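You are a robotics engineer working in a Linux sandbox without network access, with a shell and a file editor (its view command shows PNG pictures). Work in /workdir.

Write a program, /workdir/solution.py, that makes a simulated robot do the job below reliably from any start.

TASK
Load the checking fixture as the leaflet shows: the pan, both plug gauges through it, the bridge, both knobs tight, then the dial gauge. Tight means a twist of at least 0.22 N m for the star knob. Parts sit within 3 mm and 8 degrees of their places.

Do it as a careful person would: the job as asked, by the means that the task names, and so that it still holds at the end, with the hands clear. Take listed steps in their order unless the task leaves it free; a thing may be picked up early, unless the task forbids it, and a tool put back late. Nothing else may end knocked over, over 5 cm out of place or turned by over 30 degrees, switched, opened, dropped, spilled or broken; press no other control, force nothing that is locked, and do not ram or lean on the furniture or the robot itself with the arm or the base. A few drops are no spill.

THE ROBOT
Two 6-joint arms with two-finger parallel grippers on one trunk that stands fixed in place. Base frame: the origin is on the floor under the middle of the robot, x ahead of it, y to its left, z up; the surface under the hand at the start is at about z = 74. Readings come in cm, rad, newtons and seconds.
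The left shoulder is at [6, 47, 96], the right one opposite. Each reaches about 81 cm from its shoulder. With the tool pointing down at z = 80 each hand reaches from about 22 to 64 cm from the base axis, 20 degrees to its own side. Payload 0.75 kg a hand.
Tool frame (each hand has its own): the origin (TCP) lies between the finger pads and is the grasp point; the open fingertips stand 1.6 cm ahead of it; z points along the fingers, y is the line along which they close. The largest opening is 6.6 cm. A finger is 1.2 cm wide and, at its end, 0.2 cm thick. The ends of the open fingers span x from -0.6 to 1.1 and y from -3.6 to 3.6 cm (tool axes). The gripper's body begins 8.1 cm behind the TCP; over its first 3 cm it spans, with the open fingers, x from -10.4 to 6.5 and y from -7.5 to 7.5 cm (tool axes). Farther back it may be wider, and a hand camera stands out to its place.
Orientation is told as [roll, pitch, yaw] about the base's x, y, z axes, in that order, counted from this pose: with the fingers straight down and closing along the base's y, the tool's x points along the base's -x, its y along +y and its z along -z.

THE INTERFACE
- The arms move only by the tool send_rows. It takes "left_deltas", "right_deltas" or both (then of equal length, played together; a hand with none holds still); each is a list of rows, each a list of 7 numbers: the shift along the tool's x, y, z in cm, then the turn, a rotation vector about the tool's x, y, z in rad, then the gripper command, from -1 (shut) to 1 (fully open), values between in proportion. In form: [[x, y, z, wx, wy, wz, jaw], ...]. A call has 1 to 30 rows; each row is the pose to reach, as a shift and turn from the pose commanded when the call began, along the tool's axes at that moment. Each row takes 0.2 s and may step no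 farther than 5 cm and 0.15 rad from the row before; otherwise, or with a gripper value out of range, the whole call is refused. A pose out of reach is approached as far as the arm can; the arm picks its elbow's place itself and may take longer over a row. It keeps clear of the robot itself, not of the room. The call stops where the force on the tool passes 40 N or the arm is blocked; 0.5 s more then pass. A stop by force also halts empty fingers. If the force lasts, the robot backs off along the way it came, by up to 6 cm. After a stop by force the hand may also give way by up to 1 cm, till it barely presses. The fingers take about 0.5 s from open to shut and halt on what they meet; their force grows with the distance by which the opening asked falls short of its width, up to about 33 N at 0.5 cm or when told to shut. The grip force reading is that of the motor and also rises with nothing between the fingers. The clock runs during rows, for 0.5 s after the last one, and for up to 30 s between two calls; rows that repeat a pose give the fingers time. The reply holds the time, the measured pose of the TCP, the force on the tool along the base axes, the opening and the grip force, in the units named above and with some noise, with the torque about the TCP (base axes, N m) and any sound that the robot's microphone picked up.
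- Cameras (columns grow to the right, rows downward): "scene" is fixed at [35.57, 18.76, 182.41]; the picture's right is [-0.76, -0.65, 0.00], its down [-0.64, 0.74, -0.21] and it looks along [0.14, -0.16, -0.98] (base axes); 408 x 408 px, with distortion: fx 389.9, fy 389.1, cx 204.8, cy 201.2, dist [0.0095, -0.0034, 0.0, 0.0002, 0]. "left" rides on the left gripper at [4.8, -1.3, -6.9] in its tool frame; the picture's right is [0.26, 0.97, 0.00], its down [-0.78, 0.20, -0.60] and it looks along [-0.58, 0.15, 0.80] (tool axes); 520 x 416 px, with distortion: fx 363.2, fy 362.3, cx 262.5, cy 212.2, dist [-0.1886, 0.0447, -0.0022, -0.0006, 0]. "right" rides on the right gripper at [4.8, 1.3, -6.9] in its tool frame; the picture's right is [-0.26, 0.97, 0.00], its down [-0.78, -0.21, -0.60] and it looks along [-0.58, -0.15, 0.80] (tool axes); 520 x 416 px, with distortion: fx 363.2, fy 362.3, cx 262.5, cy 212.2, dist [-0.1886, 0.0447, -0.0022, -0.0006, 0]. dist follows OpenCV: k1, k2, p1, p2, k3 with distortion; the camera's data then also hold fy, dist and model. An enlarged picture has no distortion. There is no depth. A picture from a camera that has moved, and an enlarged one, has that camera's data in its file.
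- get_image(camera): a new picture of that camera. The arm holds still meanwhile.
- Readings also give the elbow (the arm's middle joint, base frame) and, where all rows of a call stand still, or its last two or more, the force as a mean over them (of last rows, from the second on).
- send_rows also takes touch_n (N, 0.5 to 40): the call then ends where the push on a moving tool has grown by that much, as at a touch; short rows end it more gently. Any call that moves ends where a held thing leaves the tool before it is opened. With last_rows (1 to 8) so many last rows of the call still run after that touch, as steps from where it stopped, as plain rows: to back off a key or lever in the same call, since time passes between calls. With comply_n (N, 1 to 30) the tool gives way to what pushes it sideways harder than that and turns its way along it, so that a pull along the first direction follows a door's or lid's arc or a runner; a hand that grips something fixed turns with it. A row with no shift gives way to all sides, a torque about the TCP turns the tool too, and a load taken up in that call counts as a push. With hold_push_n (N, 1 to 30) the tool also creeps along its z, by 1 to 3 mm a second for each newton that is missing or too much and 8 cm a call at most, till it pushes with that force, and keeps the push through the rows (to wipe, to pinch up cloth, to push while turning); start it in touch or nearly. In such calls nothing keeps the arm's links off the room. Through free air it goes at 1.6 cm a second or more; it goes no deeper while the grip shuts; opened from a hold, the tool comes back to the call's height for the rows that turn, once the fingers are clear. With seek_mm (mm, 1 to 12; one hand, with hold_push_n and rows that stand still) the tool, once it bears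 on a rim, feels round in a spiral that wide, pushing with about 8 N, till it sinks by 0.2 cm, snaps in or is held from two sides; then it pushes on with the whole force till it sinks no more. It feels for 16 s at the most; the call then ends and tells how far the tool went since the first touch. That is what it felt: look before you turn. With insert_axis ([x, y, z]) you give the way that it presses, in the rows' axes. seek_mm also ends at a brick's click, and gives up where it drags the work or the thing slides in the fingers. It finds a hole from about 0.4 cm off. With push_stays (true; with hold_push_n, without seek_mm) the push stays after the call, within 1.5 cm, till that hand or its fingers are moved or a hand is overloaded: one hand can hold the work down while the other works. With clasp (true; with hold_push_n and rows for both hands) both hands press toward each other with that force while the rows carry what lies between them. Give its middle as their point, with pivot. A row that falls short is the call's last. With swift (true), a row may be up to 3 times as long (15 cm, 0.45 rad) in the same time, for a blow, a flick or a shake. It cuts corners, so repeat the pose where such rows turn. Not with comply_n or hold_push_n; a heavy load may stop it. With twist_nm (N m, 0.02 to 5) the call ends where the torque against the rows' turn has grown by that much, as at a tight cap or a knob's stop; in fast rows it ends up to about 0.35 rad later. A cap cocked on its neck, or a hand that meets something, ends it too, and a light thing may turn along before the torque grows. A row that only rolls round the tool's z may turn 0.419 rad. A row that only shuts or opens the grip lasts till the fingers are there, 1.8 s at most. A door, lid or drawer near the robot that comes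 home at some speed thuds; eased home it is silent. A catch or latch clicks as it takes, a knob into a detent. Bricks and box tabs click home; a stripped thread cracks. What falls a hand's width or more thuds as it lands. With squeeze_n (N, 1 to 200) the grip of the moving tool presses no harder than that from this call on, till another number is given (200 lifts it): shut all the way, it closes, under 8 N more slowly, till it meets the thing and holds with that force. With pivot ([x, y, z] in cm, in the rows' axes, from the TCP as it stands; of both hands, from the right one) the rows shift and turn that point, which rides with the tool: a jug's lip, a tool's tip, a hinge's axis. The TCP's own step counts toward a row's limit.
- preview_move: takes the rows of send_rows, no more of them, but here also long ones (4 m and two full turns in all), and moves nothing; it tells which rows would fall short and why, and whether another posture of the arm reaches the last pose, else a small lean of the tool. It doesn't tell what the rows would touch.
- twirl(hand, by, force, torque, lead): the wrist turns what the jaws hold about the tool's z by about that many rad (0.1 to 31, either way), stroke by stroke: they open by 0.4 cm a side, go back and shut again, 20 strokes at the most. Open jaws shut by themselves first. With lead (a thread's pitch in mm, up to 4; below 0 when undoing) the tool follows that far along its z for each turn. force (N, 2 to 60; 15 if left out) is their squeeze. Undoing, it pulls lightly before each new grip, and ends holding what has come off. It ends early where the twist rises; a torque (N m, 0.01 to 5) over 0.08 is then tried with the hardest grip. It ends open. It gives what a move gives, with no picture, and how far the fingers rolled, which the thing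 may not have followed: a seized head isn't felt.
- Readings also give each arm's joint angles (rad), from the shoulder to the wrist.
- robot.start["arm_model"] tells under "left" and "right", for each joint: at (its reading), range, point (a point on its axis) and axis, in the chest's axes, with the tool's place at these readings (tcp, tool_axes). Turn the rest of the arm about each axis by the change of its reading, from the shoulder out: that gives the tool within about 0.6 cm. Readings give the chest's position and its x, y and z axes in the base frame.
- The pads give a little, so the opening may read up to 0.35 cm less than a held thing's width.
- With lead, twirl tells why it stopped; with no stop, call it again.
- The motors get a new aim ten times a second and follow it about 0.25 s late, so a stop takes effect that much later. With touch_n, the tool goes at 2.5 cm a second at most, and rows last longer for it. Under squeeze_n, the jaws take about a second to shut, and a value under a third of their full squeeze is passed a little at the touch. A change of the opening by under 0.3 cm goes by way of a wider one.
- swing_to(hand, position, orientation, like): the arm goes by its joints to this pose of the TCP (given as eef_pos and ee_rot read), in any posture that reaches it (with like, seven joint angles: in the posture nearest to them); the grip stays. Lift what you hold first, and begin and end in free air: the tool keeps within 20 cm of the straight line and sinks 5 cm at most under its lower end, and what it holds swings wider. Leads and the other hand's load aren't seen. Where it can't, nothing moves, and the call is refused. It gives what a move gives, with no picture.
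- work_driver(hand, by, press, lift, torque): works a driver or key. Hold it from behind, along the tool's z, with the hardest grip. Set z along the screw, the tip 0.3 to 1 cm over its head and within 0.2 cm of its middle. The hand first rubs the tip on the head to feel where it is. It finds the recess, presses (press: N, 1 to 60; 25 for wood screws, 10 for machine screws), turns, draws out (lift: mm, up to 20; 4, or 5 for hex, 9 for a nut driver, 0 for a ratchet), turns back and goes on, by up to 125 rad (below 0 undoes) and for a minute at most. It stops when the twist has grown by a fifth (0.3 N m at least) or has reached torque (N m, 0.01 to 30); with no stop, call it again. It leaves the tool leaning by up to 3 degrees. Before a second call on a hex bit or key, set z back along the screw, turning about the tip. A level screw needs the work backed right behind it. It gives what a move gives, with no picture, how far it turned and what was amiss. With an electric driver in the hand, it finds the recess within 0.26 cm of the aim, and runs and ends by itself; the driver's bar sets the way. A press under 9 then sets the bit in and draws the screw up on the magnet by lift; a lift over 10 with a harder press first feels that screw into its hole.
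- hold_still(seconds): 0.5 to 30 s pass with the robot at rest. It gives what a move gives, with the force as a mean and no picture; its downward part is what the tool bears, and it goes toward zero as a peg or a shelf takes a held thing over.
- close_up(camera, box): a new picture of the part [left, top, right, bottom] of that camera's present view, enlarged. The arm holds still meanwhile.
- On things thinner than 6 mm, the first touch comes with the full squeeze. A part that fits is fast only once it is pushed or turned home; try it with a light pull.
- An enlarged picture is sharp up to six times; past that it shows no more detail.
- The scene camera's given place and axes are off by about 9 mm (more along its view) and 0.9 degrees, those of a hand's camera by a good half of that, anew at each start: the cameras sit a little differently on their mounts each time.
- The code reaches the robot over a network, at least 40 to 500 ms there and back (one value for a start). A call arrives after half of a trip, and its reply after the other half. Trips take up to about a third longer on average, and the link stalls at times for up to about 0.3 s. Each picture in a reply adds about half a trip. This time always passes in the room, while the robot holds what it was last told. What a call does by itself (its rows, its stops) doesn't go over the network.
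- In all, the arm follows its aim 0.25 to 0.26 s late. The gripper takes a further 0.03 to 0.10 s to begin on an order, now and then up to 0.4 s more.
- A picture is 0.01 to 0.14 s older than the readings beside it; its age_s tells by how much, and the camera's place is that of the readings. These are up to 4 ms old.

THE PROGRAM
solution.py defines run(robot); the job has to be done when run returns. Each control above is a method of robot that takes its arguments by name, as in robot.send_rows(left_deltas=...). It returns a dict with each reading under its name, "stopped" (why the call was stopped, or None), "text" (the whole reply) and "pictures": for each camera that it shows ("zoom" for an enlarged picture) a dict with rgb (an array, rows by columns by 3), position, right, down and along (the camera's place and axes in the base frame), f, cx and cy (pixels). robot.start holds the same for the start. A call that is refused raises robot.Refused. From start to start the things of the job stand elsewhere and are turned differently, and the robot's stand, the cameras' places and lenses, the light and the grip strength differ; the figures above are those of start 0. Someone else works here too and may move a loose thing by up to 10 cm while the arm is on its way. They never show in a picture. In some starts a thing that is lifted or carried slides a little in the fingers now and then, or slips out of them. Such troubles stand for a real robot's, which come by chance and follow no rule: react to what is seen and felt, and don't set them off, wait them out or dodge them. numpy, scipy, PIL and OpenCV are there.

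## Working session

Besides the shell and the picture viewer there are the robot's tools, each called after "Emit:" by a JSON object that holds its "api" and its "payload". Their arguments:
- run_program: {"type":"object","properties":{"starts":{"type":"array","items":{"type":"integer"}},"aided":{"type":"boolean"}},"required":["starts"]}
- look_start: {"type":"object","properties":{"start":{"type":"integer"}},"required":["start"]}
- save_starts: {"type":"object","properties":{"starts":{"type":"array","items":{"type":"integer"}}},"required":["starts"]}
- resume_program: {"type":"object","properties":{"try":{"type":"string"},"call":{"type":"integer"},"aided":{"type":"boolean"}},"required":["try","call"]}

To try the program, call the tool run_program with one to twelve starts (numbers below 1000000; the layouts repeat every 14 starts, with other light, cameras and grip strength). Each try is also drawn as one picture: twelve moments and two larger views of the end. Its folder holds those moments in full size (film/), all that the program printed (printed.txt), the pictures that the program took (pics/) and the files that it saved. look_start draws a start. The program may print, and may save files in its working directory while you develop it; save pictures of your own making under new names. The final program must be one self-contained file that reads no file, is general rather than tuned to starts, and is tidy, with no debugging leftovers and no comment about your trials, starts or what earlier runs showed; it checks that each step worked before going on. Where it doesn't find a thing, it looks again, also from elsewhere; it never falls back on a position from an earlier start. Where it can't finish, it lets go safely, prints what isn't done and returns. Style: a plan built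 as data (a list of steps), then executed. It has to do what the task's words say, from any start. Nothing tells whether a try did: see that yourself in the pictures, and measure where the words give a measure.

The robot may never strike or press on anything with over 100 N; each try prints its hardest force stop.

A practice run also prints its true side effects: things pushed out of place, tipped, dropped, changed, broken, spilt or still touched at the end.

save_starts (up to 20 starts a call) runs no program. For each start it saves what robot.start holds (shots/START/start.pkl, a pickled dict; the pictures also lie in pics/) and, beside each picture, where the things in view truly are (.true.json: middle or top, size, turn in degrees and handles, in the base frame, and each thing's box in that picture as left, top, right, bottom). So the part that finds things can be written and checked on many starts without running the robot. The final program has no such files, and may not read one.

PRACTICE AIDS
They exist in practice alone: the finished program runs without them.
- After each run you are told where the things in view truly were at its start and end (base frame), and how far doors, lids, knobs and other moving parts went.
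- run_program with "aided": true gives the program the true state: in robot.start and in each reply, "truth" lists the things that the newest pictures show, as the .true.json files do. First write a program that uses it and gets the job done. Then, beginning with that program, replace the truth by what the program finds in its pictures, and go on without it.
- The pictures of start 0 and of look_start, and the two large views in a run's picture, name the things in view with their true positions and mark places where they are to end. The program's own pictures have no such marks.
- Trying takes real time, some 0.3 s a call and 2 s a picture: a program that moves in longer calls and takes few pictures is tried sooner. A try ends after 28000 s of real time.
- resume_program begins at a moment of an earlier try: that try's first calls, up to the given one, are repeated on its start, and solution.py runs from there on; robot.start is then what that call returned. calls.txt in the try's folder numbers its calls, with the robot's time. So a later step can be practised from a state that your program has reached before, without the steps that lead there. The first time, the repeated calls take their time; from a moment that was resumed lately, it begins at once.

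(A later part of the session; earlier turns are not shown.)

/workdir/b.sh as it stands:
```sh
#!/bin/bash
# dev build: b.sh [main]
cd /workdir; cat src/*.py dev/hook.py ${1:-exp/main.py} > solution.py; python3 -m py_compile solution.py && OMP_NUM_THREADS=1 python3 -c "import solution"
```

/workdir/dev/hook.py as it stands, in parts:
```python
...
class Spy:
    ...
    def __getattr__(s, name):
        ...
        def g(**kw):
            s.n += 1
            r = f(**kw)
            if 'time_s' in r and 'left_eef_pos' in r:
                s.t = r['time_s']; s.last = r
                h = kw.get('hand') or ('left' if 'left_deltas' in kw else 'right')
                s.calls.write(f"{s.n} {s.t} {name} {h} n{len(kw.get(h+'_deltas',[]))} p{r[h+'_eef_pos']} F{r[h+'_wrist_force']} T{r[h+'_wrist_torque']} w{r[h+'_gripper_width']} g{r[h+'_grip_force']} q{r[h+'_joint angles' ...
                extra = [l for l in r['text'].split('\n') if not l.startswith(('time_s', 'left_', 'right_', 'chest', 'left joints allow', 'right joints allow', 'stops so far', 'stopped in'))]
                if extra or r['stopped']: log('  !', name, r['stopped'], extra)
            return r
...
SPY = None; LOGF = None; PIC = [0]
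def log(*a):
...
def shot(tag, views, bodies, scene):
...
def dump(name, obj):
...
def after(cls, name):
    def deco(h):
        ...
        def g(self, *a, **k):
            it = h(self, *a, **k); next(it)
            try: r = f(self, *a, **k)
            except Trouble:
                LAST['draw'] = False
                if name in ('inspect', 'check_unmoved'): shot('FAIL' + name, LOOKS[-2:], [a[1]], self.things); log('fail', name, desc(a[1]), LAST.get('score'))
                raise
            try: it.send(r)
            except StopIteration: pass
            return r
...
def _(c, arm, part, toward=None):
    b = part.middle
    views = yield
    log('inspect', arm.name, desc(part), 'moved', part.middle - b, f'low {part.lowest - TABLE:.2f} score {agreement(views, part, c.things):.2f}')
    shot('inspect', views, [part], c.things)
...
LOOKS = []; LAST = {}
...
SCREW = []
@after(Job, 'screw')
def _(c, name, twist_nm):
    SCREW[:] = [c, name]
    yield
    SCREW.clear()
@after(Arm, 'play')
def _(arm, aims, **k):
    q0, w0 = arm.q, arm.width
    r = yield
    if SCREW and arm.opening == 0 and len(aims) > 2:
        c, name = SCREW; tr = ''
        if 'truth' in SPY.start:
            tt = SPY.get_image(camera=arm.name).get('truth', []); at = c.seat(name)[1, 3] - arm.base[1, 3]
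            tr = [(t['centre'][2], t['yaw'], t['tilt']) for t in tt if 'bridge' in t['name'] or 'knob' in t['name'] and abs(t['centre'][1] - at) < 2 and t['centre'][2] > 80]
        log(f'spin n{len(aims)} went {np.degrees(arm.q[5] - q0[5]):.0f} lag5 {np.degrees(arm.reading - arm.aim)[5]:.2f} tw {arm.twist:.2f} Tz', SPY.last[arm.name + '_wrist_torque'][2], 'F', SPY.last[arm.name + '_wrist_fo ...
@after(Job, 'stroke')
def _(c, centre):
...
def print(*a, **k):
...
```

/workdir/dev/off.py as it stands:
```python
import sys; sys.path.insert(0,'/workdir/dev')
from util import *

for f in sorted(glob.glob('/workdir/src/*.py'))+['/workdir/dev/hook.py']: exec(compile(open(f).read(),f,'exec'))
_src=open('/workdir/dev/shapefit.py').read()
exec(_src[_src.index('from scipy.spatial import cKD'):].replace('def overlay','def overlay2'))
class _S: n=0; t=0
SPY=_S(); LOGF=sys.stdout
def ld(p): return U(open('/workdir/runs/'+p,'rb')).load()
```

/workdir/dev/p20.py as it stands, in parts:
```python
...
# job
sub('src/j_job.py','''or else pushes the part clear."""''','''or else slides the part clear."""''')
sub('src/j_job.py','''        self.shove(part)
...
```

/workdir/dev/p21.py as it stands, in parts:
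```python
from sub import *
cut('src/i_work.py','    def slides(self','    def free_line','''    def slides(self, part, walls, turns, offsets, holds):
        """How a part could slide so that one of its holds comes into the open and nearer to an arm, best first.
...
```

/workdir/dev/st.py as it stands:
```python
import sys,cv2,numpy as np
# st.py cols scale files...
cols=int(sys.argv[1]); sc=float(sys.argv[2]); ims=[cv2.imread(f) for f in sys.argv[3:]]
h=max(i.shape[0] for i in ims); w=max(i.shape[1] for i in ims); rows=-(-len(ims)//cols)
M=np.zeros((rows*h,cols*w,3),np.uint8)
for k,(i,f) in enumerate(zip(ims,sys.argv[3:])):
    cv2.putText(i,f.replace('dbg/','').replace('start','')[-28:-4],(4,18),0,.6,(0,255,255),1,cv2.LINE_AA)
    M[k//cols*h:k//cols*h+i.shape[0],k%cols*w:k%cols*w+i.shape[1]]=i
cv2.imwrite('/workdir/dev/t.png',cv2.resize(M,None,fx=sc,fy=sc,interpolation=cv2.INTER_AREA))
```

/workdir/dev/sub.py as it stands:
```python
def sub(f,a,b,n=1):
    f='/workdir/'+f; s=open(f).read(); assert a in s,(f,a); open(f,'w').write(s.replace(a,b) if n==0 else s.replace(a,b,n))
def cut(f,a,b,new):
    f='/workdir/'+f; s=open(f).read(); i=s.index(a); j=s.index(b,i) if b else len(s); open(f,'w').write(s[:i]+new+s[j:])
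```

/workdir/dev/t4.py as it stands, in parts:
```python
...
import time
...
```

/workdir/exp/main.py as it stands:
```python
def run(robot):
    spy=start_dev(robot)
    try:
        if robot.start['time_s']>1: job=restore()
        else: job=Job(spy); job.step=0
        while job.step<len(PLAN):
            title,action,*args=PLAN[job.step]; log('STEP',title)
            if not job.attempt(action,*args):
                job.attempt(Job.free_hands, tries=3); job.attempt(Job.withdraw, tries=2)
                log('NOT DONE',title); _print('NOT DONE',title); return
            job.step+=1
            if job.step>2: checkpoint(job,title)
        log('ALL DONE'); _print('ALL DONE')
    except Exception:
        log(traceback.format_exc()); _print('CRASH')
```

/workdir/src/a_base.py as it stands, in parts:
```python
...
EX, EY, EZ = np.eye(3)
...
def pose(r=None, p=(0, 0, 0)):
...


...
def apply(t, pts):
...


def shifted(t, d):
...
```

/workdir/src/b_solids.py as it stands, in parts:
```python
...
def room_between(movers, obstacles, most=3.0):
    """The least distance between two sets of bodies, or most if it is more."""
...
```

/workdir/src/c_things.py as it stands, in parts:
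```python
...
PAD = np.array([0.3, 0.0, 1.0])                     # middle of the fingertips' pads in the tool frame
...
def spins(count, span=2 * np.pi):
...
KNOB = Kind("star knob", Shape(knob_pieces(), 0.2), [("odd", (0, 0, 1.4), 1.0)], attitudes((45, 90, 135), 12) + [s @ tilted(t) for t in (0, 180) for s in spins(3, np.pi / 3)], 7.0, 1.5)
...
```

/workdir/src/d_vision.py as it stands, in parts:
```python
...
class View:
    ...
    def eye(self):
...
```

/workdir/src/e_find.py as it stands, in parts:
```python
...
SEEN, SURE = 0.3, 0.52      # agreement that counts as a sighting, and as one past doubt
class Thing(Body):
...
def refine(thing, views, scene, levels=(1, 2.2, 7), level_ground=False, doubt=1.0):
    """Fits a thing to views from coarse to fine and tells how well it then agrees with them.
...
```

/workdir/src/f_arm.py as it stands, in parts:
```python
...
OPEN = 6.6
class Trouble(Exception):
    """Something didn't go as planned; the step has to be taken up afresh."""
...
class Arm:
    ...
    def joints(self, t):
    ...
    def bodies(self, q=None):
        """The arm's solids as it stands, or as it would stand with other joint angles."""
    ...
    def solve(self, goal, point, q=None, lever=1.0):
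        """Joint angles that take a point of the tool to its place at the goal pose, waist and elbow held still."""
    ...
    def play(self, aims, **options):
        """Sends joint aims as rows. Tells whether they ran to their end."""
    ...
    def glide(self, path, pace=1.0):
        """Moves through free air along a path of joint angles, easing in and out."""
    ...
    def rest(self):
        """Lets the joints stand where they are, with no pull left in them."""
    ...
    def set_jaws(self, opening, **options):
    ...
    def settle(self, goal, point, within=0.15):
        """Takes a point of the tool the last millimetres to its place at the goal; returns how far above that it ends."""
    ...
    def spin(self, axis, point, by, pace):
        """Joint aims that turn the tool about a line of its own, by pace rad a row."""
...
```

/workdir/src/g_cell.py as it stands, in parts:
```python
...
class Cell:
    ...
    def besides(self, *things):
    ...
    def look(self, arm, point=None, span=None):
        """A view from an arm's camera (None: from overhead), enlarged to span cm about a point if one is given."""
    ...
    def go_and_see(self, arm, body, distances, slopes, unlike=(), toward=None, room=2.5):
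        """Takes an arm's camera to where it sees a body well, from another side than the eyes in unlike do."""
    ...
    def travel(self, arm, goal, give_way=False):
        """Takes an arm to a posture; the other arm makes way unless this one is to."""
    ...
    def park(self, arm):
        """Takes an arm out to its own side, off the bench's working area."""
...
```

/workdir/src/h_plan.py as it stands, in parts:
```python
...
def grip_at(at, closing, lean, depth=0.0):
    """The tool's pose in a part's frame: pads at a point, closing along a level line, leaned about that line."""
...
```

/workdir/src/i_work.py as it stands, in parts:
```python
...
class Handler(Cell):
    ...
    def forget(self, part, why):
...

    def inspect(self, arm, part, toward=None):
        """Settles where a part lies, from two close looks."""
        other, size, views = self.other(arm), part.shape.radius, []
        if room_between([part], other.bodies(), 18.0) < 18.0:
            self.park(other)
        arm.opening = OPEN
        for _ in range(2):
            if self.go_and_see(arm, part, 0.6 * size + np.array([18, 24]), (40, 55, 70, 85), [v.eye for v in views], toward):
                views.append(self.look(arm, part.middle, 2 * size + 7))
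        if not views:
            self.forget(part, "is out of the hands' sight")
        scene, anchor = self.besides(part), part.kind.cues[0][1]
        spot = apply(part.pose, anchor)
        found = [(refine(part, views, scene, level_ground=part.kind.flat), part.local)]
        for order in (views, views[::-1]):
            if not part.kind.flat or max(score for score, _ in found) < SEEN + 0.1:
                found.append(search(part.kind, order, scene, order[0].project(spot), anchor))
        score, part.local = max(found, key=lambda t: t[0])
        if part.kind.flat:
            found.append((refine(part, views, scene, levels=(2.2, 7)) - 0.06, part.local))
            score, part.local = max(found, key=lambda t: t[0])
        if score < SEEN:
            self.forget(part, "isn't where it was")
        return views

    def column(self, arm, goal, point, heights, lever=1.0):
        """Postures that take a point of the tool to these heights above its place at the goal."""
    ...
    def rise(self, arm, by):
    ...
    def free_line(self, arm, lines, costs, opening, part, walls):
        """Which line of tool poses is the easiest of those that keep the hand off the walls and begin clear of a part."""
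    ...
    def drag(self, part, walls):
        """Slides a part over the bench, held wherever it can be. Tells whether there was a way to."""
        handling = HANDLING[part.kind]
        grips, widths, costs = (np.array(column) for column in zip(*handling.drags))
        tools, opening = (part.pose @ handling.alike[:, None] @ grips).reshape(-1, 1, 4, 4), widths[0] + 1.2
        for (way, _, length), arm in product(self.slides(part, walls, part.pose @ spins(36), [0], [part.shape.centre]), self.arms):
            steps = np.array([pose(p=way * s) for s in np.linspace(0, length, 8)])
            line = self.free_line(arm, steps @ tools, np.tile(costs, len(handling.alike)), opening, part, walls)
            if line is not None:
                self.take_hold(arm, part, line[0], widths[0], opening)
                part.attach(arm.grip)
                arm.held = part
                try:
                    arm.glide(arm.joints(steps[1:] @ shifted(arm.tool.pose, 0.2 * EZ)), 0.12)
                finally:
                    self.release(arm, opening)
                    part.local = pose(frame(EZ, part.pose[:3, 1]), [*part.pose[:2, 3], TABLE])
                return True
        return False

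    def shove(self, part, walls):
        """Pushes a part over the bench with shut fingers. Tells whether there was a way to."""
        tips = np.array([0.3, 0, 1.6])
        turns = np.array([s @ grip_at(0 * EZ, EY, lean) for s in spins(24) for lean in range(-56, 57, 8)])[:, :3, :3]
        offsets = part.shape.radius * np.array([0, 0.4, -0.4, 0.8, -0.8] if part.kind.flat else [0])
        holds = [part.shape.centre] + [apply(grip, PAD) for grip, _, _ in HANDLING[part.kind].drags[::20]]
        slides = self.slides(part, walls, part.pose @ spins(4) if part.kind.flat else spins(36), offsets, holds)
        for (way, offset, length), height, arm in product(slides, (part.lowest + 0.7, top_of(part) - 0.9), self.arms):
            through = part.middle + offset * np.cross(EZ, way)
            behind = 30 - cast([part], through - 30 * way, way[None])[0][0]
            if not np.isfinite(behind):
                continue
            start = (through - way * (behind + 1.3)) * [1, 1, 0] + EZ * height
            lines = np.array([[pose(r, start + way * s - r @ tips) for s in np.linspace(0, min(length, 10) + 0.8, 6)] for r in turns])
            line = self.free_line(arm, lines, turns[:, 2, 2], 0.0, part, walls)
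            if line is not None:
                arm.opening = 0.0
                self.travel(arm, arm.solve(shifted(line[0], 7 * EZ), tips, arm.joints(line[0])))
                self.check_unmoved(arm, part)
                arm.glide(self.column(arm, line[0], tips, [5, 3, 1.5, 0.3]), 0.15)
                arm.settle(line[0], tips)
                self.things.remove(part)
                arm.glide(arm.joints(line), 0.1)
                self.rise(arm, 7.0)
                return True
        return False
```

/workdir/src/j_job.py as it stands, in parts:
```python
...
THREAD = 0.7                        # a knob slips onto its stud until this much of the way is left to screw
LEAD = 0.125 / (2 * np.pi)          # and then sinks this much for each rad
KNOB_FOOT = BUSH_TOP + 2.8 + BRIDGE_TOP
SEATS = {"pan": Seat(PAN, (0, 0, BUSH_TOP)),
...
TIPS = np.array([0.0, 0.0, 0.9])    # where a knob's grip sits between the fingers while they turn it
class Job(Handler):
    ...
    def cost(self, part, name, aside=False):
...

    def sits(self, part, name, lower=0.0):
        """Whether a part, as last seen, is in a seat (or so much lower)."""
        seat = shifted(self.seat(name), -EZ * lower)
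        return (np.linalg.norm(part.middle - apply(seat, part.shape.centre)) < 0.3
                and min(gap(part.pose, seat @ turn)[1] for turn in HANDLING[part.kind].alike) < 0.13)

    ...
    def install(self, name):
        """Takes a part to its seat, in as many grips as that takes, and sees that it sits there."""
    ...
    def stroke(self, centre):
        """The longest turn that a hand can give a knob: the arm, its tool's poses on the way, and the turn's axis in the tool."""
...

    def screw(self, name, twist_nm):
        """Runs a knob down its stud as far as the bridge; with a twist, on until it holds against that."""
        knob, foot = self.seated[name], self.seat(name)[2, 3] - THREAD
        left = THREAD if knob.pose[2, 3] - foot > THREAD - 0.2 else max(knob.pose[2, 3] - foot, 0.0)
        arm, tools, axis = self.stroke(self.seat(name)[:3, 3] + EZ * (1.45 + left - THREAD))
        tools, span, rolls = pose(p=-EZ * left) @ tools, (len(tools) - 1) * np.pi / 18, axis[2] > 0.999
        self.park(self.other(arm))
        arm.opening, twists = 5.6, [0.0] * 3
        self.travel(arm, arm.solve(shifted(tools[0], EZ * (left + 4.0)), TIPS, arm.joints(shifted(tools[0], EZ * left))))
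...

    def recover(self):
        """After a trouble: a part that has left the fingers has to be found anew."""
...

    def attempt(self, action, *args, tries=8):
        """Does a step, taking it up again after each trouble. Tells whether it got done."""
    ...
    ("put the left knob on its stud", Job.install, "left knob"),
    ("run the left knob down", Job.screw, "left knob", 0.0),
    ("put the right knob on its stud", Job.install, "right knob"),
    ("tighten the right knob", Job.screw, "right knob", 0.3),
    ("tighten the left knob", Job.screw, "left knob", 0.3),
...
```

```bash
cd /workdir && cat > dev/p22.py <<'E'
from sub import *
cut('src/i_work.py','            start = (through - way','            if line is not None:\n                arm.opening = 0.0','''            touch = (through - way * behind) * [1, 1, 0] + EZ * height
            steps = np.array([[pose(p=touch + way * s) for s in np.linspace(-run_up, min(length, 10) - 0.4, 6)] for run_up in (1.2, 2.2)])
            line = self.free_line(arm, (steps @ hands[:, None, None]).reshape(-1, 6, 4, 4), hands[:, 2, 2].repeat(2), 0.0, part, walls)
''')
sub('src/i_work.py','''        turns = np.array([s @ grip_at(0 * EZ, EY, lean) for s in spins(24) for lean in range(-56, 57, 8)])[:, :3, :3]
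''','''        hands = np.array([s @ grip_at(0 * EZ, EY, lean) @ pose(p=PAD - tips) for s in spins(24) for lean in range(-56, 57, 8)])
''')
cut('src/j_job.py','    def screw(self','    def recover(self','''    def turn_knob(self, arm, tools, axis, left, tight):
        """Turns a knob stroke by stroke till what is left of its way is gone; if it is to be tight, till it holds twice.

        Returns how much of the way is then left, and whether it got done."""
        span, rolls, held = (len(tools) - 1) * np.pi / 18, axis[2] > 0.999, 0
        for _ in range(80):
            arm.settle(shifted(tools[0], EZ * max(left, 0)), TIPS, 0.2)
            arm.rest()
            arm.set_jaws(0.0)
            if not 2.7 < arm.width < 3.6 or left < -0.4:
                break
            near = held or tight and left < span * LEAD
            pace = 0.08 if near else 0.35 if rolls else 0.11
            before, turn = arm.q[5], min(span, 28 * pace, np.inf if tight else max(left / LEAD, pace))
            aims = arm.spin(axis, TIPS, turn, pace)
            roll = aims[-1, 5] - arm.aim[5]
            arm.play(aims, twist_nm=TWIST)
            left -= LEAD * turn * (np.clip((arm.q[5] - before) / roll, 0, 1) if arm.stop else 1)
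            held = held + 1 if "torque" in arm.stop or near and arm.twist > 1.5 * TWIST else 0
            arm.rest()
            arm.set_jaws(5.6)
            if held > 1 or not tight and left < 0.01:
                return left, True
            if rolls:
                arm.play([arm.aim + np.eye(6)[5] * (arm.joints(tools[0])[5] - arm.q[5])] * 2)
            else:
                path = arm.joints(pose(p=EZ * (max(left, 0) + 0.3)) @ tools)
                arm.glide(path[np.abs(path[:, 5] - arm.q[5]).argmin()::-1], 0.9)
        arm.set_jaws(5.6)
        return left, False

    def way_left(self, arm, name):
        """How far above the bridge a knob is seen to stand on its stud; None if it isn't made out there."""
        knob = self.seated[name]
        views, scene, found = self.close_looks(arm, knob), self.besides(knob), []
        for drop, turn in product(np.linspace(0, THREAD, 3), spins(2, np.pi / 3)):
            twin = Thing(KNOB, shifted(self.seat(name), -EZ * drop) @ turn)
            found.append((refine(twin, views, scene, levels=(2.2, 7), doubt=0.3) if views else 0.0, twin))
        score, twin = max(found, key=lambda t: t[0])
        off = twin.middle - apply(self.seat(name), twin.shape.centre)
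        return off[2] + THREAD if score > SEEN and np.hypot(*off[:2]) < 0.4 else None

    def screw(self, name, tight):
        """Runs a knob down its stud as far as the bridge, and perhaps on till it is tight."""
        if name not in self.seated:
            self.install(name)
        knob, down = self.seated[name], shifted(self.seat(name), -EZ * THREAD)
        left = knob.pose[2, 3] - down[2, 3]
        left = THREAD if left > THREAD - 0.2 else max(left, 0.0)
        arm, tools, axis = self.stroke(down[:3, 3] + EZ * (1.45 + left))
        self.park(self.other(arm))
        arm.opening = 5.6
        self.travel(arm, arm.solve(shifted(tools[0], EZ * 4.0), TIPS, arm.joints(tools[0])))
        arm.glide(self.column(arm, tools[0], TIPS, [3.0, 2.0, 1.0, 0.3]), 0.15)
        left, done = self.turn_knob(arm, pose(p=-EZ * left) @ tools, axis, left, tight)
        knob.local = shifted(down, EZ * max(left, 0))
        self.rise(arm, 4.0)
        seen = self.way_left(arm, name)
        if seen is None and not done:
            del self.seated[name]
            self.forget(knob, "is off its stud")
        if seen is not None and seen > 0.25:
            knob.local = shifted(down, EZ * seen)
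            raise Trouble(f"the {name} isn't down on the bridge yet")
        if not done:
            raise Trouble(f"the {name} still turns")

    # the end
    def withdraw(self):
        for arm in self.arms:
            self.park(arm)

    def look_over(self):
        """Takes the hands away, and sees from overhead that every part is still in its seat."""
        self.withdraw()
        view = self.look(None, self.fixture.middle, 30.0)
        for name, part in self.seated.items():
            if refine(Thing(part.kind, part.pose), [view], self.besides(part), levels=(3, 7), doubt=0.2) < SEEN / 2:
                raise Trouble(f"the {name} isn't seen in its seat")

''')
sub('src/j_job.py','''        return False

    def withdraw(self):
        for arm in self.arms:
            self.park(arm)
''','''        return False
''')
sub('src/j_job.py','"left knob", 0.0)','"left knob", False)')
sub('src/j_job.py','knob", 0.3)','knob", True)',0)
sub('src/j_job.py','''    ("try the right knob again", Job.screw, "right knob", True),
''','')
sub('src/j_job.py','''KNOB_FOOT =''','''TWIST = 0.28                        # N m that a knob has to hold against, with a margin over what is asked
KNOB_FOOT =''')
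sub('src/j_job.py','''    def sits(self, part, name, lower=0.0):
        """Whether a part, as last seen, is in a seat (or so much lower)."""
        seat = shifted(self.seat(name), -EZ * lower)
''','''    def sits(self, part, name):
        """Whether a part, as last seen, is in a seat."""
        seat = self.seat(name)
''')
cut('src/i_work.py','    def inspect(self','        if not views:','''    def close_looks(self, arm, part, toward=None):
        """Views of a part from two sides."""
        other, size, views = self.other(arm), part.shape.radius, []
        if room_between([part], other.bodies(), 18.0) < 18.0:
            self.park(other)
        arm.opening = OPEN
        for _ in range(2):
            if self.go_and_see(arm, part, 0.6 * size + np.array([18, 24]), (40, 55, 70, 85), [v.eye for v in views], toward):
                views.append(self.look(arm, part.middle, 2 * size + 7))
        return views

    def inspect(self, arm, part, toward=None):
        """Settles where a part lies, from close looks."""
        views = self.close_looks(arm, part, toward)
''')
sub('src/i_work.py','''            self.forget(part, "isn't where it was")
        return views
''','''            self.forget(part, "isn't where it was")
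''')
sub('dev/hook.py','''    views = yield
    log('inspect\'''','''    yield
    views = LOOKS[-2:]
    log('inspect\'''')
sub('dev/hook.py','''def _(c, name, twist_nm):
    SCREW[:] = [c, name]
    yield
    SCREW.clear()''','''def _(c, name, tight):
    SCREW[:] = [c, name]
    yield
    SCREW.clear()
@after(Job, 'way_left')
def _(c, arm, name):
    r = yield
    k = c.seated[name]
    log('way_left', name, r, 'reckoned', k.pose[2, 3] - c.seat(name)[2, 3] + THREAD); shot('wayleft', LOOKS[-2:], [k], c.things); dump(f'{SPY.n:04d}_wayleft', (c, LOOKS, (arm, name)))
@after(Job, 'turn_knob')
def _(c, arm, tools, axis, left, tight):
    TURNS[:] = ['']
    r = yield
    log('turned', r, TURNS.pop())
TURNS = []
@after(Job, 'look_over')
def _(c):
    yield
    log('look_over', {n: round(refine(Thing(p.kind, p.pose), LOOKS[-1:], c.besides(p), levels=(3, 7), doubt=0.2), 2) for n, p in c.seated.items()}); shot('over', LOOKS[-1:], list(c.seated.values()), c.things); dump('over', (c, LOOKS))''')
cut('dev/hook.py',"    if SCREW and arm.opening == 0","@after(Job, 'stroke')",'''    if TURNS and 'twist_nm' in k:
        TURNS[0] += f" {np.degrees(abs(arm.q[5] - q0[5])):.0f}:{arm.twist * 100:.0f}{'T' if 'torque' in arm.stop else 'X' if arm.stop else ''}" + (f'(w{arm.width})' if arm.width < 3 else '')
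''')
sub('dev/hook.py',"if extra or r['stopped']:","if extra or r['stopped'] and 'torque grew' not in r['stopped']:")
sub('exp/main.py','job.attempt(action,*args)','job.attempt(getattr(Job,action.__name__),*args)')
E
PYTHONPATH=dev python3 dev/p22.py && ./b.sh && export OMP_NUM_THREADS=1 && cd dev && python3 t4.py; grep -n "knob" ../runs/014_start21/log.txt | sed -n '8,60p' | cut -c1-200; ls ../runs/014_start21/dbg | tail -30
```

```text
56 [[array([-0.07,  1.  ,  0.  ]), 0, np.float64(22.0)], [array([-0.07,  1.  ,  0.  ]), 0, np.float64(20.0)], [array([-0.07,  1.  ,  0.  ]), 0, np.float64(18.0)]]
drag False
1.1084990501403809
20 [[array([-0.99,  0.1 , -0.  ]), np.float64(-4.991311775890429), np.float64(6.0)], [array([-0.99,  0.1 , -0.  ]), np.float64(-9.982623551780858), np.float64(8.0)], [array([-0.99,  0.1 , -0.  ]), np.float64(-4.991311775890429), np.float64(4.0)]]
left from [67.2  13.92 76.12] by [-7.76  0.8   0.  ] z [ 0.62 -0.17 -0.77] x [-0.74  0.2  -0.64] [ 0.54  1.2   0.72 -0.31  0.57  0.47]
0.09194803237915039
46 [[array([-0.28,  0.96,  0.  ]), 0, np.float64(22.0)], [array([-0.28,  0.96,  0.  ]), 0, np.float64(18.0)], [array([-0.28,  0.96,  0.  ]), 0, np.float64(16.0)]]
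drag False
0.9214580059051514
17 [[array([-1.  ,  0.07, -0.  ]), np.float64(-4.991311775890429), np.float64(8.0)], [array([-1.  ,  0.07, -0.  ]), np.float64(-4.991311775890429), np.float64(6.0)], [array([-1.  ,  0.07, -0.  ]), np.float64(-9.982623551780858), np.float64(8.0)]]
left from [69.15 18.83 76.12] by [-5.79  0.4   0.  ] z [ 0.62 -0.17 -0.77] x [-0.74  0.2  -0.64] [ 0.45  1.17  0.78 -0.22  0.51  0.33]
0.28017377853393555
172:[500 844s] STEP run the left knob down
182:[553 946s] PRINT Trying again: the star knob isn't where it was
186:[570 981s] sits left knob True [ 0.28  0.04 -0.42]
187:[571 984s] CHECKPOINT run the left knob down
188:[571 984s] STEP put the right knob on its stud
194:[590 1027s] picked star knob width 3.22 of 3.3
196:[590 1027s] PRINT Trying again: there is no way on with the star knob as it is held
198:[591 1029s] PRINT Trying again: there is no way on with the star knob as it is held
200:[592 1030s] PRINT Trying again: there is no way on with the star knob as it is held
202:[593 1030s] PRINT Trying again: there is no way on with the star knob as it is held
204:[594 1031s] PRINT Trying again: there is no way on with the star knob as it is held
206:[595 1032s] PRINT Trying again: there is no way on with the star knob as it is held
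208:[596 1033s] PRINT Trying again: there is no way on with the star knob as it is held
210:[597 1034s] PRINT Trying again: there is no way on with the star knob as it is held
212:[598 1035s] PRINT Trying again: there is no way on with the star knob as it is held
214:[599 1036s] PRINT Trying again: there is no way on with the star knob as it is held
216:[600 1037s] PRINT Trying again: there is no way on with the star knob as it is held
217:[604 1051s] NOT DONE put the right knob on its stud
0438_gauge.jpg
0438_gauge_grip.pkl
0458_inspect.jpg
0458_inspect.pkl
0463_check_unmoved.pkl
0471_gauge.jpg
0471_gauge_grip.pkl
0478_gauge.jpg
0478_gauge_grip.pkl
0484_gauge.jpg
0484_gauge_grip.pkl
0499_locate.jpg
0499_locate.pkl
0553_FAILinspect.jpg
0553_inspect.pkl
0570_inspect.jpg
0570_inspect.pkl
0577_inspect.jpg
0577_inspect.pkl
0581_check_unmoved.pkl
0590_gauge.jpg
0590_gauge_grip.pkl
ck_0082.pkl
ck_0139.pkl
ck_0189.pkl
ck_0237.pkl
ck_0302.pkl
ck_0415.pkl
ck_0500.pkl
ck_0571.pkl
```

```bash
cd /workdir && cat > dev/p23.py <<'E'
from sub import *
sub('src/j_job.py','''        if seen is not None and seen > 0.25:
            knob.local = shifted(down, EZ * seen)
''','''        left = left if seen is None else seen
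        if left > 0.25:
            knob.local = shifted(down, EZ * left)
''')
E
PYTHONPATH=dev python3 dev/p23.py && ./b.sh && cat > dev/t6.py <<'E'
from off import *
import time
for f in ('014_start21/dbg/0553_inspect.pkl','014_start21/dbg/0570_inspect.pkl','014_start14/dbg/0844_inspect.pkl'):
    c,v,a=ld(f); c.close_looks=lambda *x: v[-2:]; LOOKS[:]=v
    name=[n for n,p in c.seated.items() if p is a[1]][0]
    t=time.time(); c.way_left(a[0],name); print(time.time()-t, LAST['score'])
c,v,a=ld('014_start21/dbg/0590_gauge_grip.pkl'); t=time.time()
print(c.cost(a[0].held,'right knob'), time.time()-t)
E
export OMP_NUM_THREADS=1; cd dev; python3 t6.py; python3 st.py 1 1 ../runs/014_start21/dbg/0553_FAILinspect.jpg ../runs/014_start14/dbg/0844_FAILinspect.jpg
```

```text
[0 0s] way_left left knob 0.031337267531111435 reckoned -2.886579864025407e-15Traceback (most recent call last):
  File "/workdir/dev/t6.py", line 6, in <module>
    t=time.time(); c.way_left(a[0],name); print(time.time()-t, LAST['score'])
                   ~~~~~~~~~~^^^^^^^^^^^
  File "/workdir/dev/hook.py", line 82, in g
    try: it.send(r)
         ~~~~~~~^^^
  File "/workdir/dev/hook.py", line 176, in _
    log('way_left', name, r, 'reckoned', k.pose[2, 3] - c.seat(name)[2, 3] + THREAD); shot('wayleft', LOOKS[-2:], [k], c.things); dump(f'{SPY.n:04d}_wayleft', (c, LOOKS, (arm, name)))
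                                                                                                                                  ~~~~^^^^^^^^^^^^^^^^^^^^^^^^^^^^^^^^^^^^^^^^^^^^^^^^^
  File "/workdir/dev/hook.py", line 57, in dump
    with open(f'dbg/{name}.pkl', 'wb') as f: P(f).dump(obj)
                                             ~~~~~~~~~^^^^^
_pickle.PicklingError: Can't pickle <function <lambda> at 0x7f279c397f60>: attribute lookup <lambda> on __main__ failed
```

View /workdir/dev/t.png

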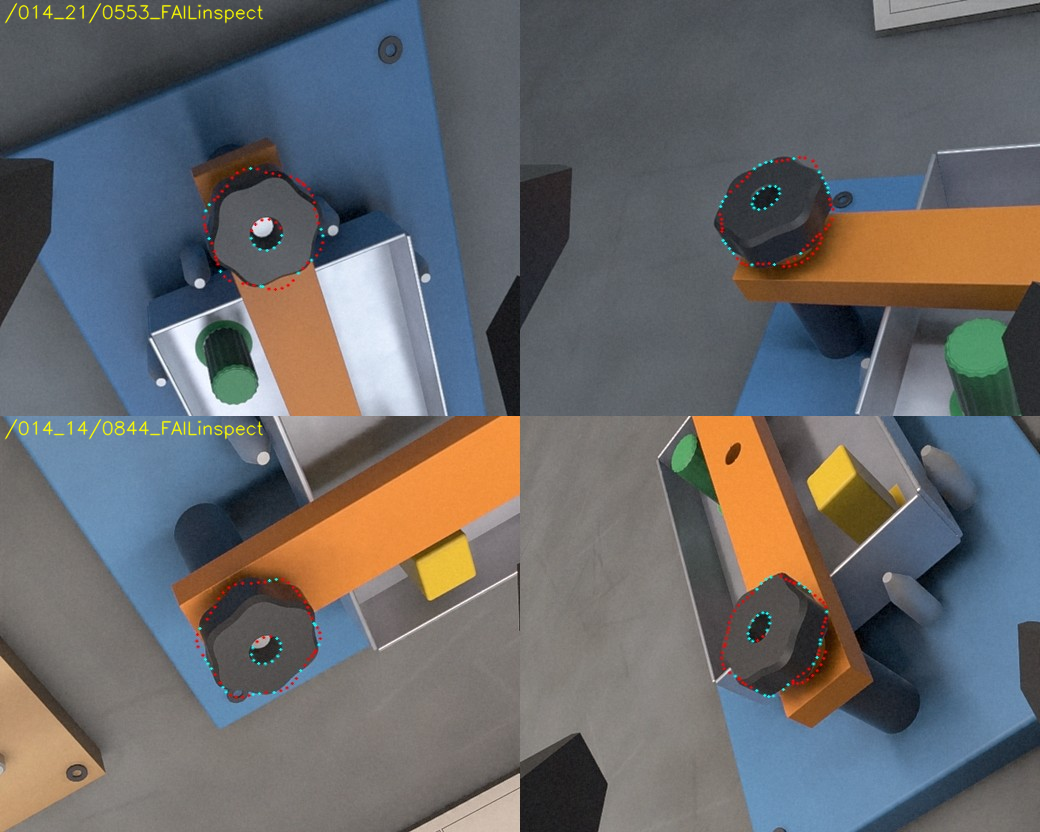

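```bash
cd /workdir && sed -i 's/np.linspace(0, THREAD, 3), spins(2, np.pi \/ 3)/np.linspace(0, THREAD, 3), spins(3, np.pi \/ 3)/' src/j_job.py && ./b.sh && sed -i 's/^import time/import time\ndump=lambda *a: None\nimport off; off.dump=dump/' dev/t6.py && export OMP_NUM_THREADS=1 && cd dev && python3 t6.py; df -h /workdir | tail -1; du -sh ../runs
```

```text
[0 0s] way_left left knob 0.03331595288476019 reckoned -2.886579864025407e-15
1.8233413696289062 0.5065371079867488
[0 0s] way_left left knob -0.04168873713672672 reckoned -2.886579864025407e-15
1.1198551654815674 0.5379870405388412
[0 0s] way_left right knob -0.1140701136955784 reckoned -2.886579864025407e-15
1.1848275661468506 0.5893585315410658
[0 0s] route star k 4.9 r@122(59,-51) lean49 a146 o1.8 c0.4 > r@122(59,-52) lean57 a40 o1.8 c0.8 > r@0(54,-11) lean40 a40 o1.8 c0.5
4.891311976214078 0.2920210361480713
/dev/vda        252G  3.2G   78G   4% /
1.4G	../runs
```

Emit:
{"api": "run_program", "payload": {"starts": [18,21,5,2,29,31,34,36,38,40,42,33], "aided": true}}

```text
start 18: the program ran to its end; ended at 540 s after 243 calls; force stops 0; side effects: none; picture: runs/015_start18/film.png
truly, at the start (base frame, cm): cover pan middle [43.9, 24.3, 75.4], turned 67.0 degrees; round plug gauge middle [36.4, 3.1, 76.2], turned -119.0 degrees; square plug gauge middle [44.7, -30.1, 76.2], turned -124.0 degrees; clamp bridge middle [57.9, 28.8, 74.6], turned -84.0 degrees; dial gauge middle [42.1, -14.8, 75.3], turned -35.0 degrees; star knob middle [61.7, -0.4, 75.2], turned -82.0 degrees; star knob middle [62.0, -33.0, 75.0], turned -145.0 degrees
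truly, at the end (base frame, cm): cover pan middle [43.9, 24.3, 75.4], turned 67.0 degrees; round plug gauge middle [36.4, 3.1, 76.2], turned -119.0 degrees; square plug gauge middle [44.7, -30.1, 76.2], turned -124.0 degrees; clamp bridge middle [57.9, 28.8, 74.6], turned -84.0 degrees; dial gauge middle [42.1, -14.8, 75.3], turned -35.0 degrees; star knob middle [61.7, -0.4, 75.2], turned -82.0 degrees; star knob middle [62.0, -33.0, 75.0], turned -145.0 degrees
NOT DONE get all parts within reach

start 21: the program ran to its end; ended at 1577 s after 821 calls; force stops 0; side effects: none; picture: runs/015_start21/film.png
truly, at the start (base frame, cm): 
truly, at the end (base frame, cm): cover pan middle [52.0, -1.0, 78.6], turned -90.0 degrees; round plug gauge middle [49.2, 3.5, 78.4], turned -154.0 degrees; square plug gauge middle [54.8, -5.5, 78.4], turned 90.0 degrees; clamp bridge middle [52.0, -1.0, 80.6], turned 90.0 degrees; dial gauge middle [52.0, -1.0, 80.4], turned -138.0 degrees; star knob middle [52.0, 9.6, 82.2], turned 108.0 degrees; star knob middle [52.0, -11.6, 82.2], turned -47.0 degrees
NOT DONE check the loaded fixture

start 5: the program ran to its end; ended at 1447 s after 851 calls; force stops 0; side effects: none; picture: runs/015_start5/film.png
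truly, at the start (base frame, cm): cover pan middle [47.9, 23.6, 75.4], turned 60.0 degrees; round plug gauge middle [62.6, -32.8, 74.9], turned 95.0 degrees; square plug gauge middle [67.2, -25.0, 76.2], turned -20.0 degrees; clamp bridge middle [64.6, 9.3, 74.6], turned 84.0 degrees; dial gauge middle [39.5, -23.7, 75.3], turned 134.0 degrees; star knob middle [53.1, -34.0, 76.6], turned 133.0 degrees; star knob middle [47.2, -45.4, 75.2], turned -7.0 degrees
truly, at the end (base frame, cm): cover pan middle [52.0, -6.0, 78.6], turned -90.0 degrees; round plug gauge middle [49.2, -1.5, 78.4], turned 24.0 degrees; square plug gauge middle [54.8, -10.5, 78.4], turned 0.0 degrees; clamp bridge middle [52.1, -6.0, 80.6], turned -90.0 degrees; dial gauge middle [52.0, -6.0, 80.4], turned -82.0 degrees; star knob middle [52.0, -16.6, 82.2], turned 137.0 degrees; star knob middle [52.0, 4.6, 82.2], turned -154.0 degrees
ALL DONE

start 2: the program ran to its end; ended at 1363 s after 868 calls; force stops 0; side effects: none; picture: runs/015_start2/film.png
truly, at the start (base frame, cm): cover pan middle [36.1, 15.0, 75.4], turned 77.0 degrees; round plug gauge middle [43.2, -28.3, 76.2], turned -104.0 degrees; square plug gauge middle [38.9, -34.8, 76.2], turned -29.0 degrees; clamp bridge middle [61.0, 29.8, 74.6], turned 7.0 degrees; dial gauge middle [56.0, -24.8, 76.1], turned -41.0 degrees; star knob middle [51.2, -33.7, 76.6], turned 4.0 degrees; star knob middle [61.4, -41.7, 75.6], turned 94.0 degrees
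truly, at the end (base frame, cm): cover pan middle [52.0, -6.0, 78.6], turned -90.0 degrees; round plug gauge middle [49.2, -1.5, 78.4], turned -44.0 degrees; square plug gauge middle [54.8, -10.5, 78.4], turned -180.0 degrees; clamp bridge middle [52.0, -6.0, 80.6], turned 90.0 degrees; dial gauge middle [52.0, -6.0, 80.4], turned 141.0 degrees; star knob middle [52.0, 4.6, 82.2], turned -162.0 degrees; star knob middle [52.0, -16.6, 82.2], turned -50.0 degrees
NOT DONE check the loaded fixture

start 29: the program ran to its end; ended at 29 s after 20 calls; force stops 0; side effects: none; picture: runs/015_start29/film.png
truly, at the start (base frame, cm): cover pan middle [45.4, 20.8, 75.4], turned -18.0 degrees; round plug gauge middle [40.7, 4.5, 76.2], turned -67.0 degrees; square plug gauge middle [55.7, -16.0, 76.2], turned 92.0 degrees; clamp bridge middle [55.2, 34.4, 74.6], turned -162.0 degrees; dial gauge middle [43.9, -18.1, 75.3], turned -105.0 degrees; star knob middle [43.1, -29.1, 75.0], turned 146.0 degrees; star knob middle [52.5, -27.4, 76.6], turned -158.0 degrees
truly, at the end (base frame, cm): cover pan middle [45.4, 20.8, 75.4], turned -18.0 degrees; round plug gauge middle [40.7, 4.5, 76.2], turned -67.0 degrees; square plug gauge middle [55.7, -16.0, 76.2], turned 92.0 degrees; clamp bridge middle [55.2, 34.4, 74.6], turned -162.0 degrees; dial gauge middle [43.9, -18.1, 75.3], turned -105.0 degrees; star knob middle [43.1, -29.1, 75.0], turned 146.0 degrees; star knob middle [52.5, -27.4, 76.6], turned -158.0 degrees
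NOT DONE find the fixture

start 31: the program ran to its end; ended at 1353 s after 761 calls; force stops 0; side effects: none; picture: runs/015_start31/film.png
truly, at the start (base frame, cm): cover pan middle [37.3, 26.8, 75.4], turned 137.0 degrees; round plug gauge middle [63.1, -28.0, 76.2], turned 139.0 degrees; square plug gauge middle [34.5, -34.6, 76.2], turned -139.0 degrees; clamp bridge middle [45.7, 13.8, 74.6], turned -177.0 degrees; dial gauge middle [45.3, -20.9, 76.3], turned -162.0 degrees; star knob middle [63.0, -43.5, 75.0], turned 54.0 degrees; star knob middle [50.4, -35.4, 76.6], turned 90.0 degrees
truly, at the end (base frame, cm): cover pan middle [52.0, -6.0, 78.6], turned -90.0 degrees; round plug gauge middle [49.2, -1.5, 78.4], turned 148.0 degrees; square plug gauge middle [54.8, -10.5, 78.4], turned 90.0 degrees; clamp bridge middle [52.0, -6.0, 80.6], turned 90.0 degrees; dial gauge middle [52.0, -6.0, 80.4], turned 144.0 degrees; star knob middle [52.0, -16.6, 82.2], turned -6.0 degrees; star knob middle [52.0, 4.6, 82.2], turned -29.0 degrees
NOT DONE check the loaded fixture

start 34: the program ran to its end; ended at 1158 s after 733 calls; force stops 0; side effects: none; picture: runs/015_start34/film.png
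truly, at the start (base frame, cm): cover pan middle [44.1, 24.8, 75.4], turned 85.0 degrees; round plug gauge middle [34.1, -26.4, 76.2], turned -8.0 degrees; square plug gauge middle [38.0, -13.9, 76.2], turned -46.0 degrees; clamp bridge middle [59.3, 33.8, 74.6], turned -105.0 degrees; dial gauge middle [59.4, -27.3, 76.1], turned 75.0 degrees; star knob middle [66.4, -32.3, 75.0], turned -87.0 degrees; star knob middle [68.2, -20.0, 75.0], turned -88.0 degrees
truly, at the end (base frame, cm): cover pan middle [51.9, -1.0, 78.6], turned -90.0 degrees; round plug gauge middle [49.2, 3.5, 78.4], turned -127.0 degrees; square plug gauge middle [54.8, -5.5, 78.4], turned 90.0 degrees; clamp bridge middle [52.0, -1.0, 80.6], turned -90.0 degrees; dial gauge middle [52.0, -0.9, 80.4], turned -127.0 degrees; star knob middle [52.0, 9.6, 82.2], turned 107.0 degrees; star knob middle [52.0, -11.6, 82.2], turned -110.0 degrees
ALL DONE

start 36: the program ran to its end; ended at 1669 s after 872 calls; force stops 0; side effects: none; picture: runs/015_start36/film.png
truly, at the start (base frame, cm): cover pan middle [44.3, 31.7, 75.4], turned 100.0 degrees; round plug gauge middle [47.3, -16.2, 76.2], turned -116.0 degrees; square plug gauge middle [64.2, -30.0, 76.2], turned 85.0 degrees; clamp bridge middle [63.7, 38.2, 74.6], turned -39.0 degrees; dial gauge middle [37.6, -31.2, 75.3], turned -171.0 degrees; star knob middle [62.3, -21.9, 75.0], turned -42.0 degrees; star knob middle [51.3, -32.1, 76.6], turned -155.0 degrees
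truly, at the end (base frame, cm): cover pan middle [52.0, -1.1, 78.6], turned -90.0 degrees; round plug gauge middle [49.2, 3.5, 78.4], turned -77.0 degrees; square plug gauge middle [54.8, -5.5, 78.4], turned 90.0 degrees; clamp bridge middle [51.9, -1.0, 80.6], turned -90.0 degrees; dial gauge middle [52.0, -1.0, 80.4], turned 80.0 degrees; star knob middle [52.0, -11.6, 82.2], turned -97.0 degrees; star knob middle [52.0, 9.6, 82.2], turned -29.0 degrees
ALL DONE

start 38: the program ran to its end; ended at 1405 s after 816 calls; force stops 0; side effects: none; picture: runs/015_start38/film.png
truly, at the start (base frame, cm): cover pan middle [34.5, 30.0, 75.4], turned 57.0 degrees; round plug gauge middle [36.2, -27.9, 76.2], turned -164.0 degrees; square plug gauge middle [50.3, -18.4, 76.2], turned 149.0 degrees; clamp bridge middle [65.4, 28.5, 74.6], turned -35.0 degrees; dial gauge middle [64.8, -32.6, 75.3], turned -114.0 degrees; star knob middle [61.6, -18.7, 75.0], turned -6.0 degrees; star knob middle [39.7, -18.5, 75.0], turned 89.0 degrees
truly, at the end (base frame, cm): cover pan middle [52.0, -1.0, 78.6], turned -90.0 degrees; round plug gauge middle [49.2, 3.5, 78.4], turned 86.0 degrees; square plug gauge middle [54.8, -5.5, 78.4], turned 180.0 degrees; clamp bridge middle [52.0, -1.0, 80.6], turned 90.0 degrees; dial gauge middle [52.0, -1.0, 80.4], turned 164.0 degrees; star knob middle [52.0, 9.6, 82.2], turned 165.0 degrees; star knob middle [52.0, -11.6, 82.2], turned -128.0 degrees
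NOT DONE check the loaded fixture

start 40: the program ran to its end; ended at 560 s after 141 calls; force stops 0; side effects: none; picture: runs/015_start40/film.png
truly, at the start (base frame, cm): cover pan middle [40.8, 25.6, 75.4], turned -45.0 degrees; round plug gauge middle [38.9, -0.7, 76.2], turned 74.0 degrees; square plug gauge middle [41.9, -31.8, 76.2], turned -96.0 degrees; clamp bridge middle [55.6, 32.7, 74.6], turned -101.0 degrees; dial gauge middle [61.2, -9.6, 76.3], turned -92.0 degrees; star knob middle [58.7, -44.5, 75.0], turned -127.0 degrees; star knob middle [41.6, -13.0, 75.0], turned 124.0 degrees
truly, at the end (base frame, cm): cover pan middle [40.8, 25.6, 75.4], turned -45.0 degrees; round plug gauge middle [38.9, -0.7, 76.2], turned 74.0 degrees; square plug gauge middle [41.9, -31.8, 76.2], turned -96.0 degrees; clamp bridge middle [55.6, 32.7, 74.6], turned -101.0 degrees; dial gauge middle [61.2, -9.6, 76.3], turned -92.0 degrees; star knob middle [58.7, -44.5, 75.0], turned -127.0 degrees; star knob middle [41.6, -13.0, 75.0], turned 124.0 degrees
NOT DONE get all parts within reach

start 42: the program ran to its end; ended at 1546 s after 921 calls; force stops 0; side effects: none; picture: runs/015_start42/film.png
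truly, at the start (base frame, cm): cover pan middle [38.1, 19.7, 75.4], turned 51.0 degrees; round plug gauge middle [38.4, -17.1, 76.2], turned -150.0 degrees; square plug gauge middle [71.6, -21.3, 76.2], turned -119.0 degrees; clamp bridge middle [62.3, 34.4, 74.6], turned 80.0 degrees; dial gauge middle [59.0, -28.3, 77.7], turned 121.0 degrees; star knob middle [48.2, -31.8, 75.0], turned -22.0 degrees; star knob middle [48.8, -17.2, 75.0], turned -9.0 degrees
truly, at the end (base frame, cm): cover pan middle [57.0, 4.0, 78.6], turned -90.0 degrees; round plug gauge middle [54.2, 8.5, 78.4], turned -71.0 degrees; square plug gauge middle [59.8, -0.5, 78.4], turned -91.0 degrees; clamp bridge middle [57.0, 4.1, 80.6], turned 90.0 degrees; dial gauge middle [57.0, 4.1, 80.4], turned -104.0 degrees; star knob middle [57.0, 14.6, 82.3], turned -83.0 degrees; star knob middle [57.0, -6.6, 82.2], turned -75.0 degrees
NOT DONE check the loaded fixture

start 33: the program ran to its end; ended at 1499 s after 863 calls; force stops 0; side effects: none; picture: runs/015_start33/film.png
truly, at the start (base frame, cm): cover pan middle [47.9, 23.6, 75.4], turned 60.0 degrees; round plug gauge middle [62.6, -32.8, 74.9], turned 95.0 degrees; square plug gauge middle [67.2, -25.0, 76.2], turned -20.0 degrees; clamp bridge middle [64.6, 9.3, 74.6], turned 84.0 degrees; dial gauge middle [39.5, -23.7, 75.3], turned 134.0 degrees; star knob middle [53.1, -34.0, 76.6], turned 133.0 degrees; star knob middle [47.2, -45.4, 75.2], turned -7.0 degrees
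truly, at the end (base frame, cm): cover pan middle [52.0, -6.0, 78.6], turned -90.0 degrees; round plug gauge middle [49.2, -1.5, 78.4], turned -19.0 degrees; square plug gauge middle [54.8, -10.5, 78.4], turned 0.0 degrees; clamp bridge middle [52.0, -6.0, 80.6], turned -90.0 degrees; dial gauge middle [52.0, -5.9, 80.4], turned -99.0 degrees; star knob middle [52.0, -16.6, 82.2], turned 104.0 degrees; star knob middle [52.0, 4.6, 82.2], turned 155.0 degrees
NOT DONE check the loaded fixture
```

```bash
cd /workdir && cat > dev/sm.sh <<'E'
#!/bin/bash
# sm.sh RUN : summary of troubles
for d in /workdir/runs/$1_*; do echo "== $(basename $d)"; grep -E "PRINT|  ! |REJECTED|NONE|sight failed|Error|DONE$2" $d/log.txt | grep -v "stops so far: [0-9]*, the hardest at [0-9.]* N'\]$" | sed 's/PRINT Trying again: //; s/; the commanded pose.*//' | cut -c1-${W:-170} | awk '{k=$0; sub(/^\[[^]]*\]/,"",k); if(k==p){n++}else{if(n)print "   x"n+1; n=0; print}; p=k} END{if(n)print "   x"n+1}' | head -${H:-14}; done
E
chmod +x dev/sm.sh; dev/sm.sh 015
```

```text
== 015_start18
[87 188s]   ! send_rows None ['right hand out of reach, approached as far as the arm can: row 1 (row 1: joint 2 at its end (1 is at the shoulder); short by 0.7 cm and 0.0
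[90 192s] the fingers didn't get hold of the star knob
   x2
[131 287s]   ! send_rows None ['right hand out of reach, approached as far as the arm can: row 1 (row 1: joint 2 at its end (1 is at the shoulder); short by 0.6 cm and 0.
[134 292s] the fingers didn't get hold of the star knob
   x6
[243 540s] NOT DONE get all parts within reach
== 015_start2
[261 390s] the bridge has moved
[861 1361s] the square plug isn't seen in its seat
   x8
[868 1361s] NOT DONE check the loaded fixture
== 015_start21
[125 249s] the bridge was hemmed in
   x4
[814 1575s] the square plug isn't seen in its seat
   x8
[821 1575s] NOT DONE check the loaded fixture
== 015_start29
[6 12s] find fixture NONE
[6 12s] can't find the fixture
[8 12s] find fixture NONE
[8 12s] can't find the fixture
[10 12s] find fixture NONE
[10 12s] can't find the fixture
[12 12s] find fixture NONE
[12 12s] can't find the fixture
[14 12s] find fixture NONE
[14 12s] can't find the fixture
[16 12s] find fixture NONE
[16 12s] can't find the fixture
[18 12s] find fixture NONE
[18 12s] can't find the fixture
== 015_start31
[754 1350s] the square plug isn't seen in its seat
   x8
[761 1350s] NOT DONE check the loaded fixture
== 015_start33
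[85 193s] the round plug gauge isn't where it was
   x3
[117 328s] the bridge was hemmed in
[349 660s] gauge S bridge [27.05  6.77 79.56] tilt 0.2 score 0.20 change REJECTED
[856 1496s] the bridge isn't seen in its seat
   x8
[863 1496s] NOT DONE check the loaded fixture
== 015_start34
[575 917s] the right knob still turns
[733 1158s] ALL DONE
== 015_start36
[459 908s]   ! send_rows stopped in row 8 (right hand): the held thing left the tool
[459 908s] the right arm was stopped on its way
[469 909s] find star knob NONE
[624 1240s] the right knob still turns
   x2
[668 1313s]   ! send_rows stopped in row 1 (right hand): the held thing left the tool
[689 1343s] the right knob still turns
[706 1372s]   ! send_rows stopped in row 2 (right hand): the held thing left the tool
[716 1388s] the right knob still turns
[769 1492s] the left knob still turns
[872 1668s] ALL DONE
== 015_start38
[376 632s] the star knob has moved
[382 643s] the star knob isn't where it was
[532 910s] find star knob NONE
   x2
[687 1193s] the right knob still turns
[809 1401s] the bridge isn't seen in its seat
   x8
[816 1401s] NOT DONE check the loaded fixture
== 015_start40
[73 193s] the round plug gauge isn't where it was
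   x2
[83 237s] find round plug gauge NONE
[94 296s] the round plug gauge isn't where it was
   x6
[141 560s] NOT DONE get all parts within reach
== 015_start42
[449 732s]   ! send_rows stopped in row 5 (left hand): the held thing left the tool
[461 746s]   ! send_rows stopped in row 6 (left hand): the held thing left the tool
[485 780s]   ! send_rows stopped in row 3 (left hand): the held thing left the tool
[509 818s]   ! send_rows stopped in row 15 (left hand): the held thing left the tool
[914 1542s] the bridge isn't seen in its seat
   x8
[921 1542s] NOT DONE check the loaded fixture
== 015_start5
[90 174s] the fingers didn't get hold of the round plug gauge
[141 280s] the bridge was hemmed in
[851 1447s] ALL DONE
```

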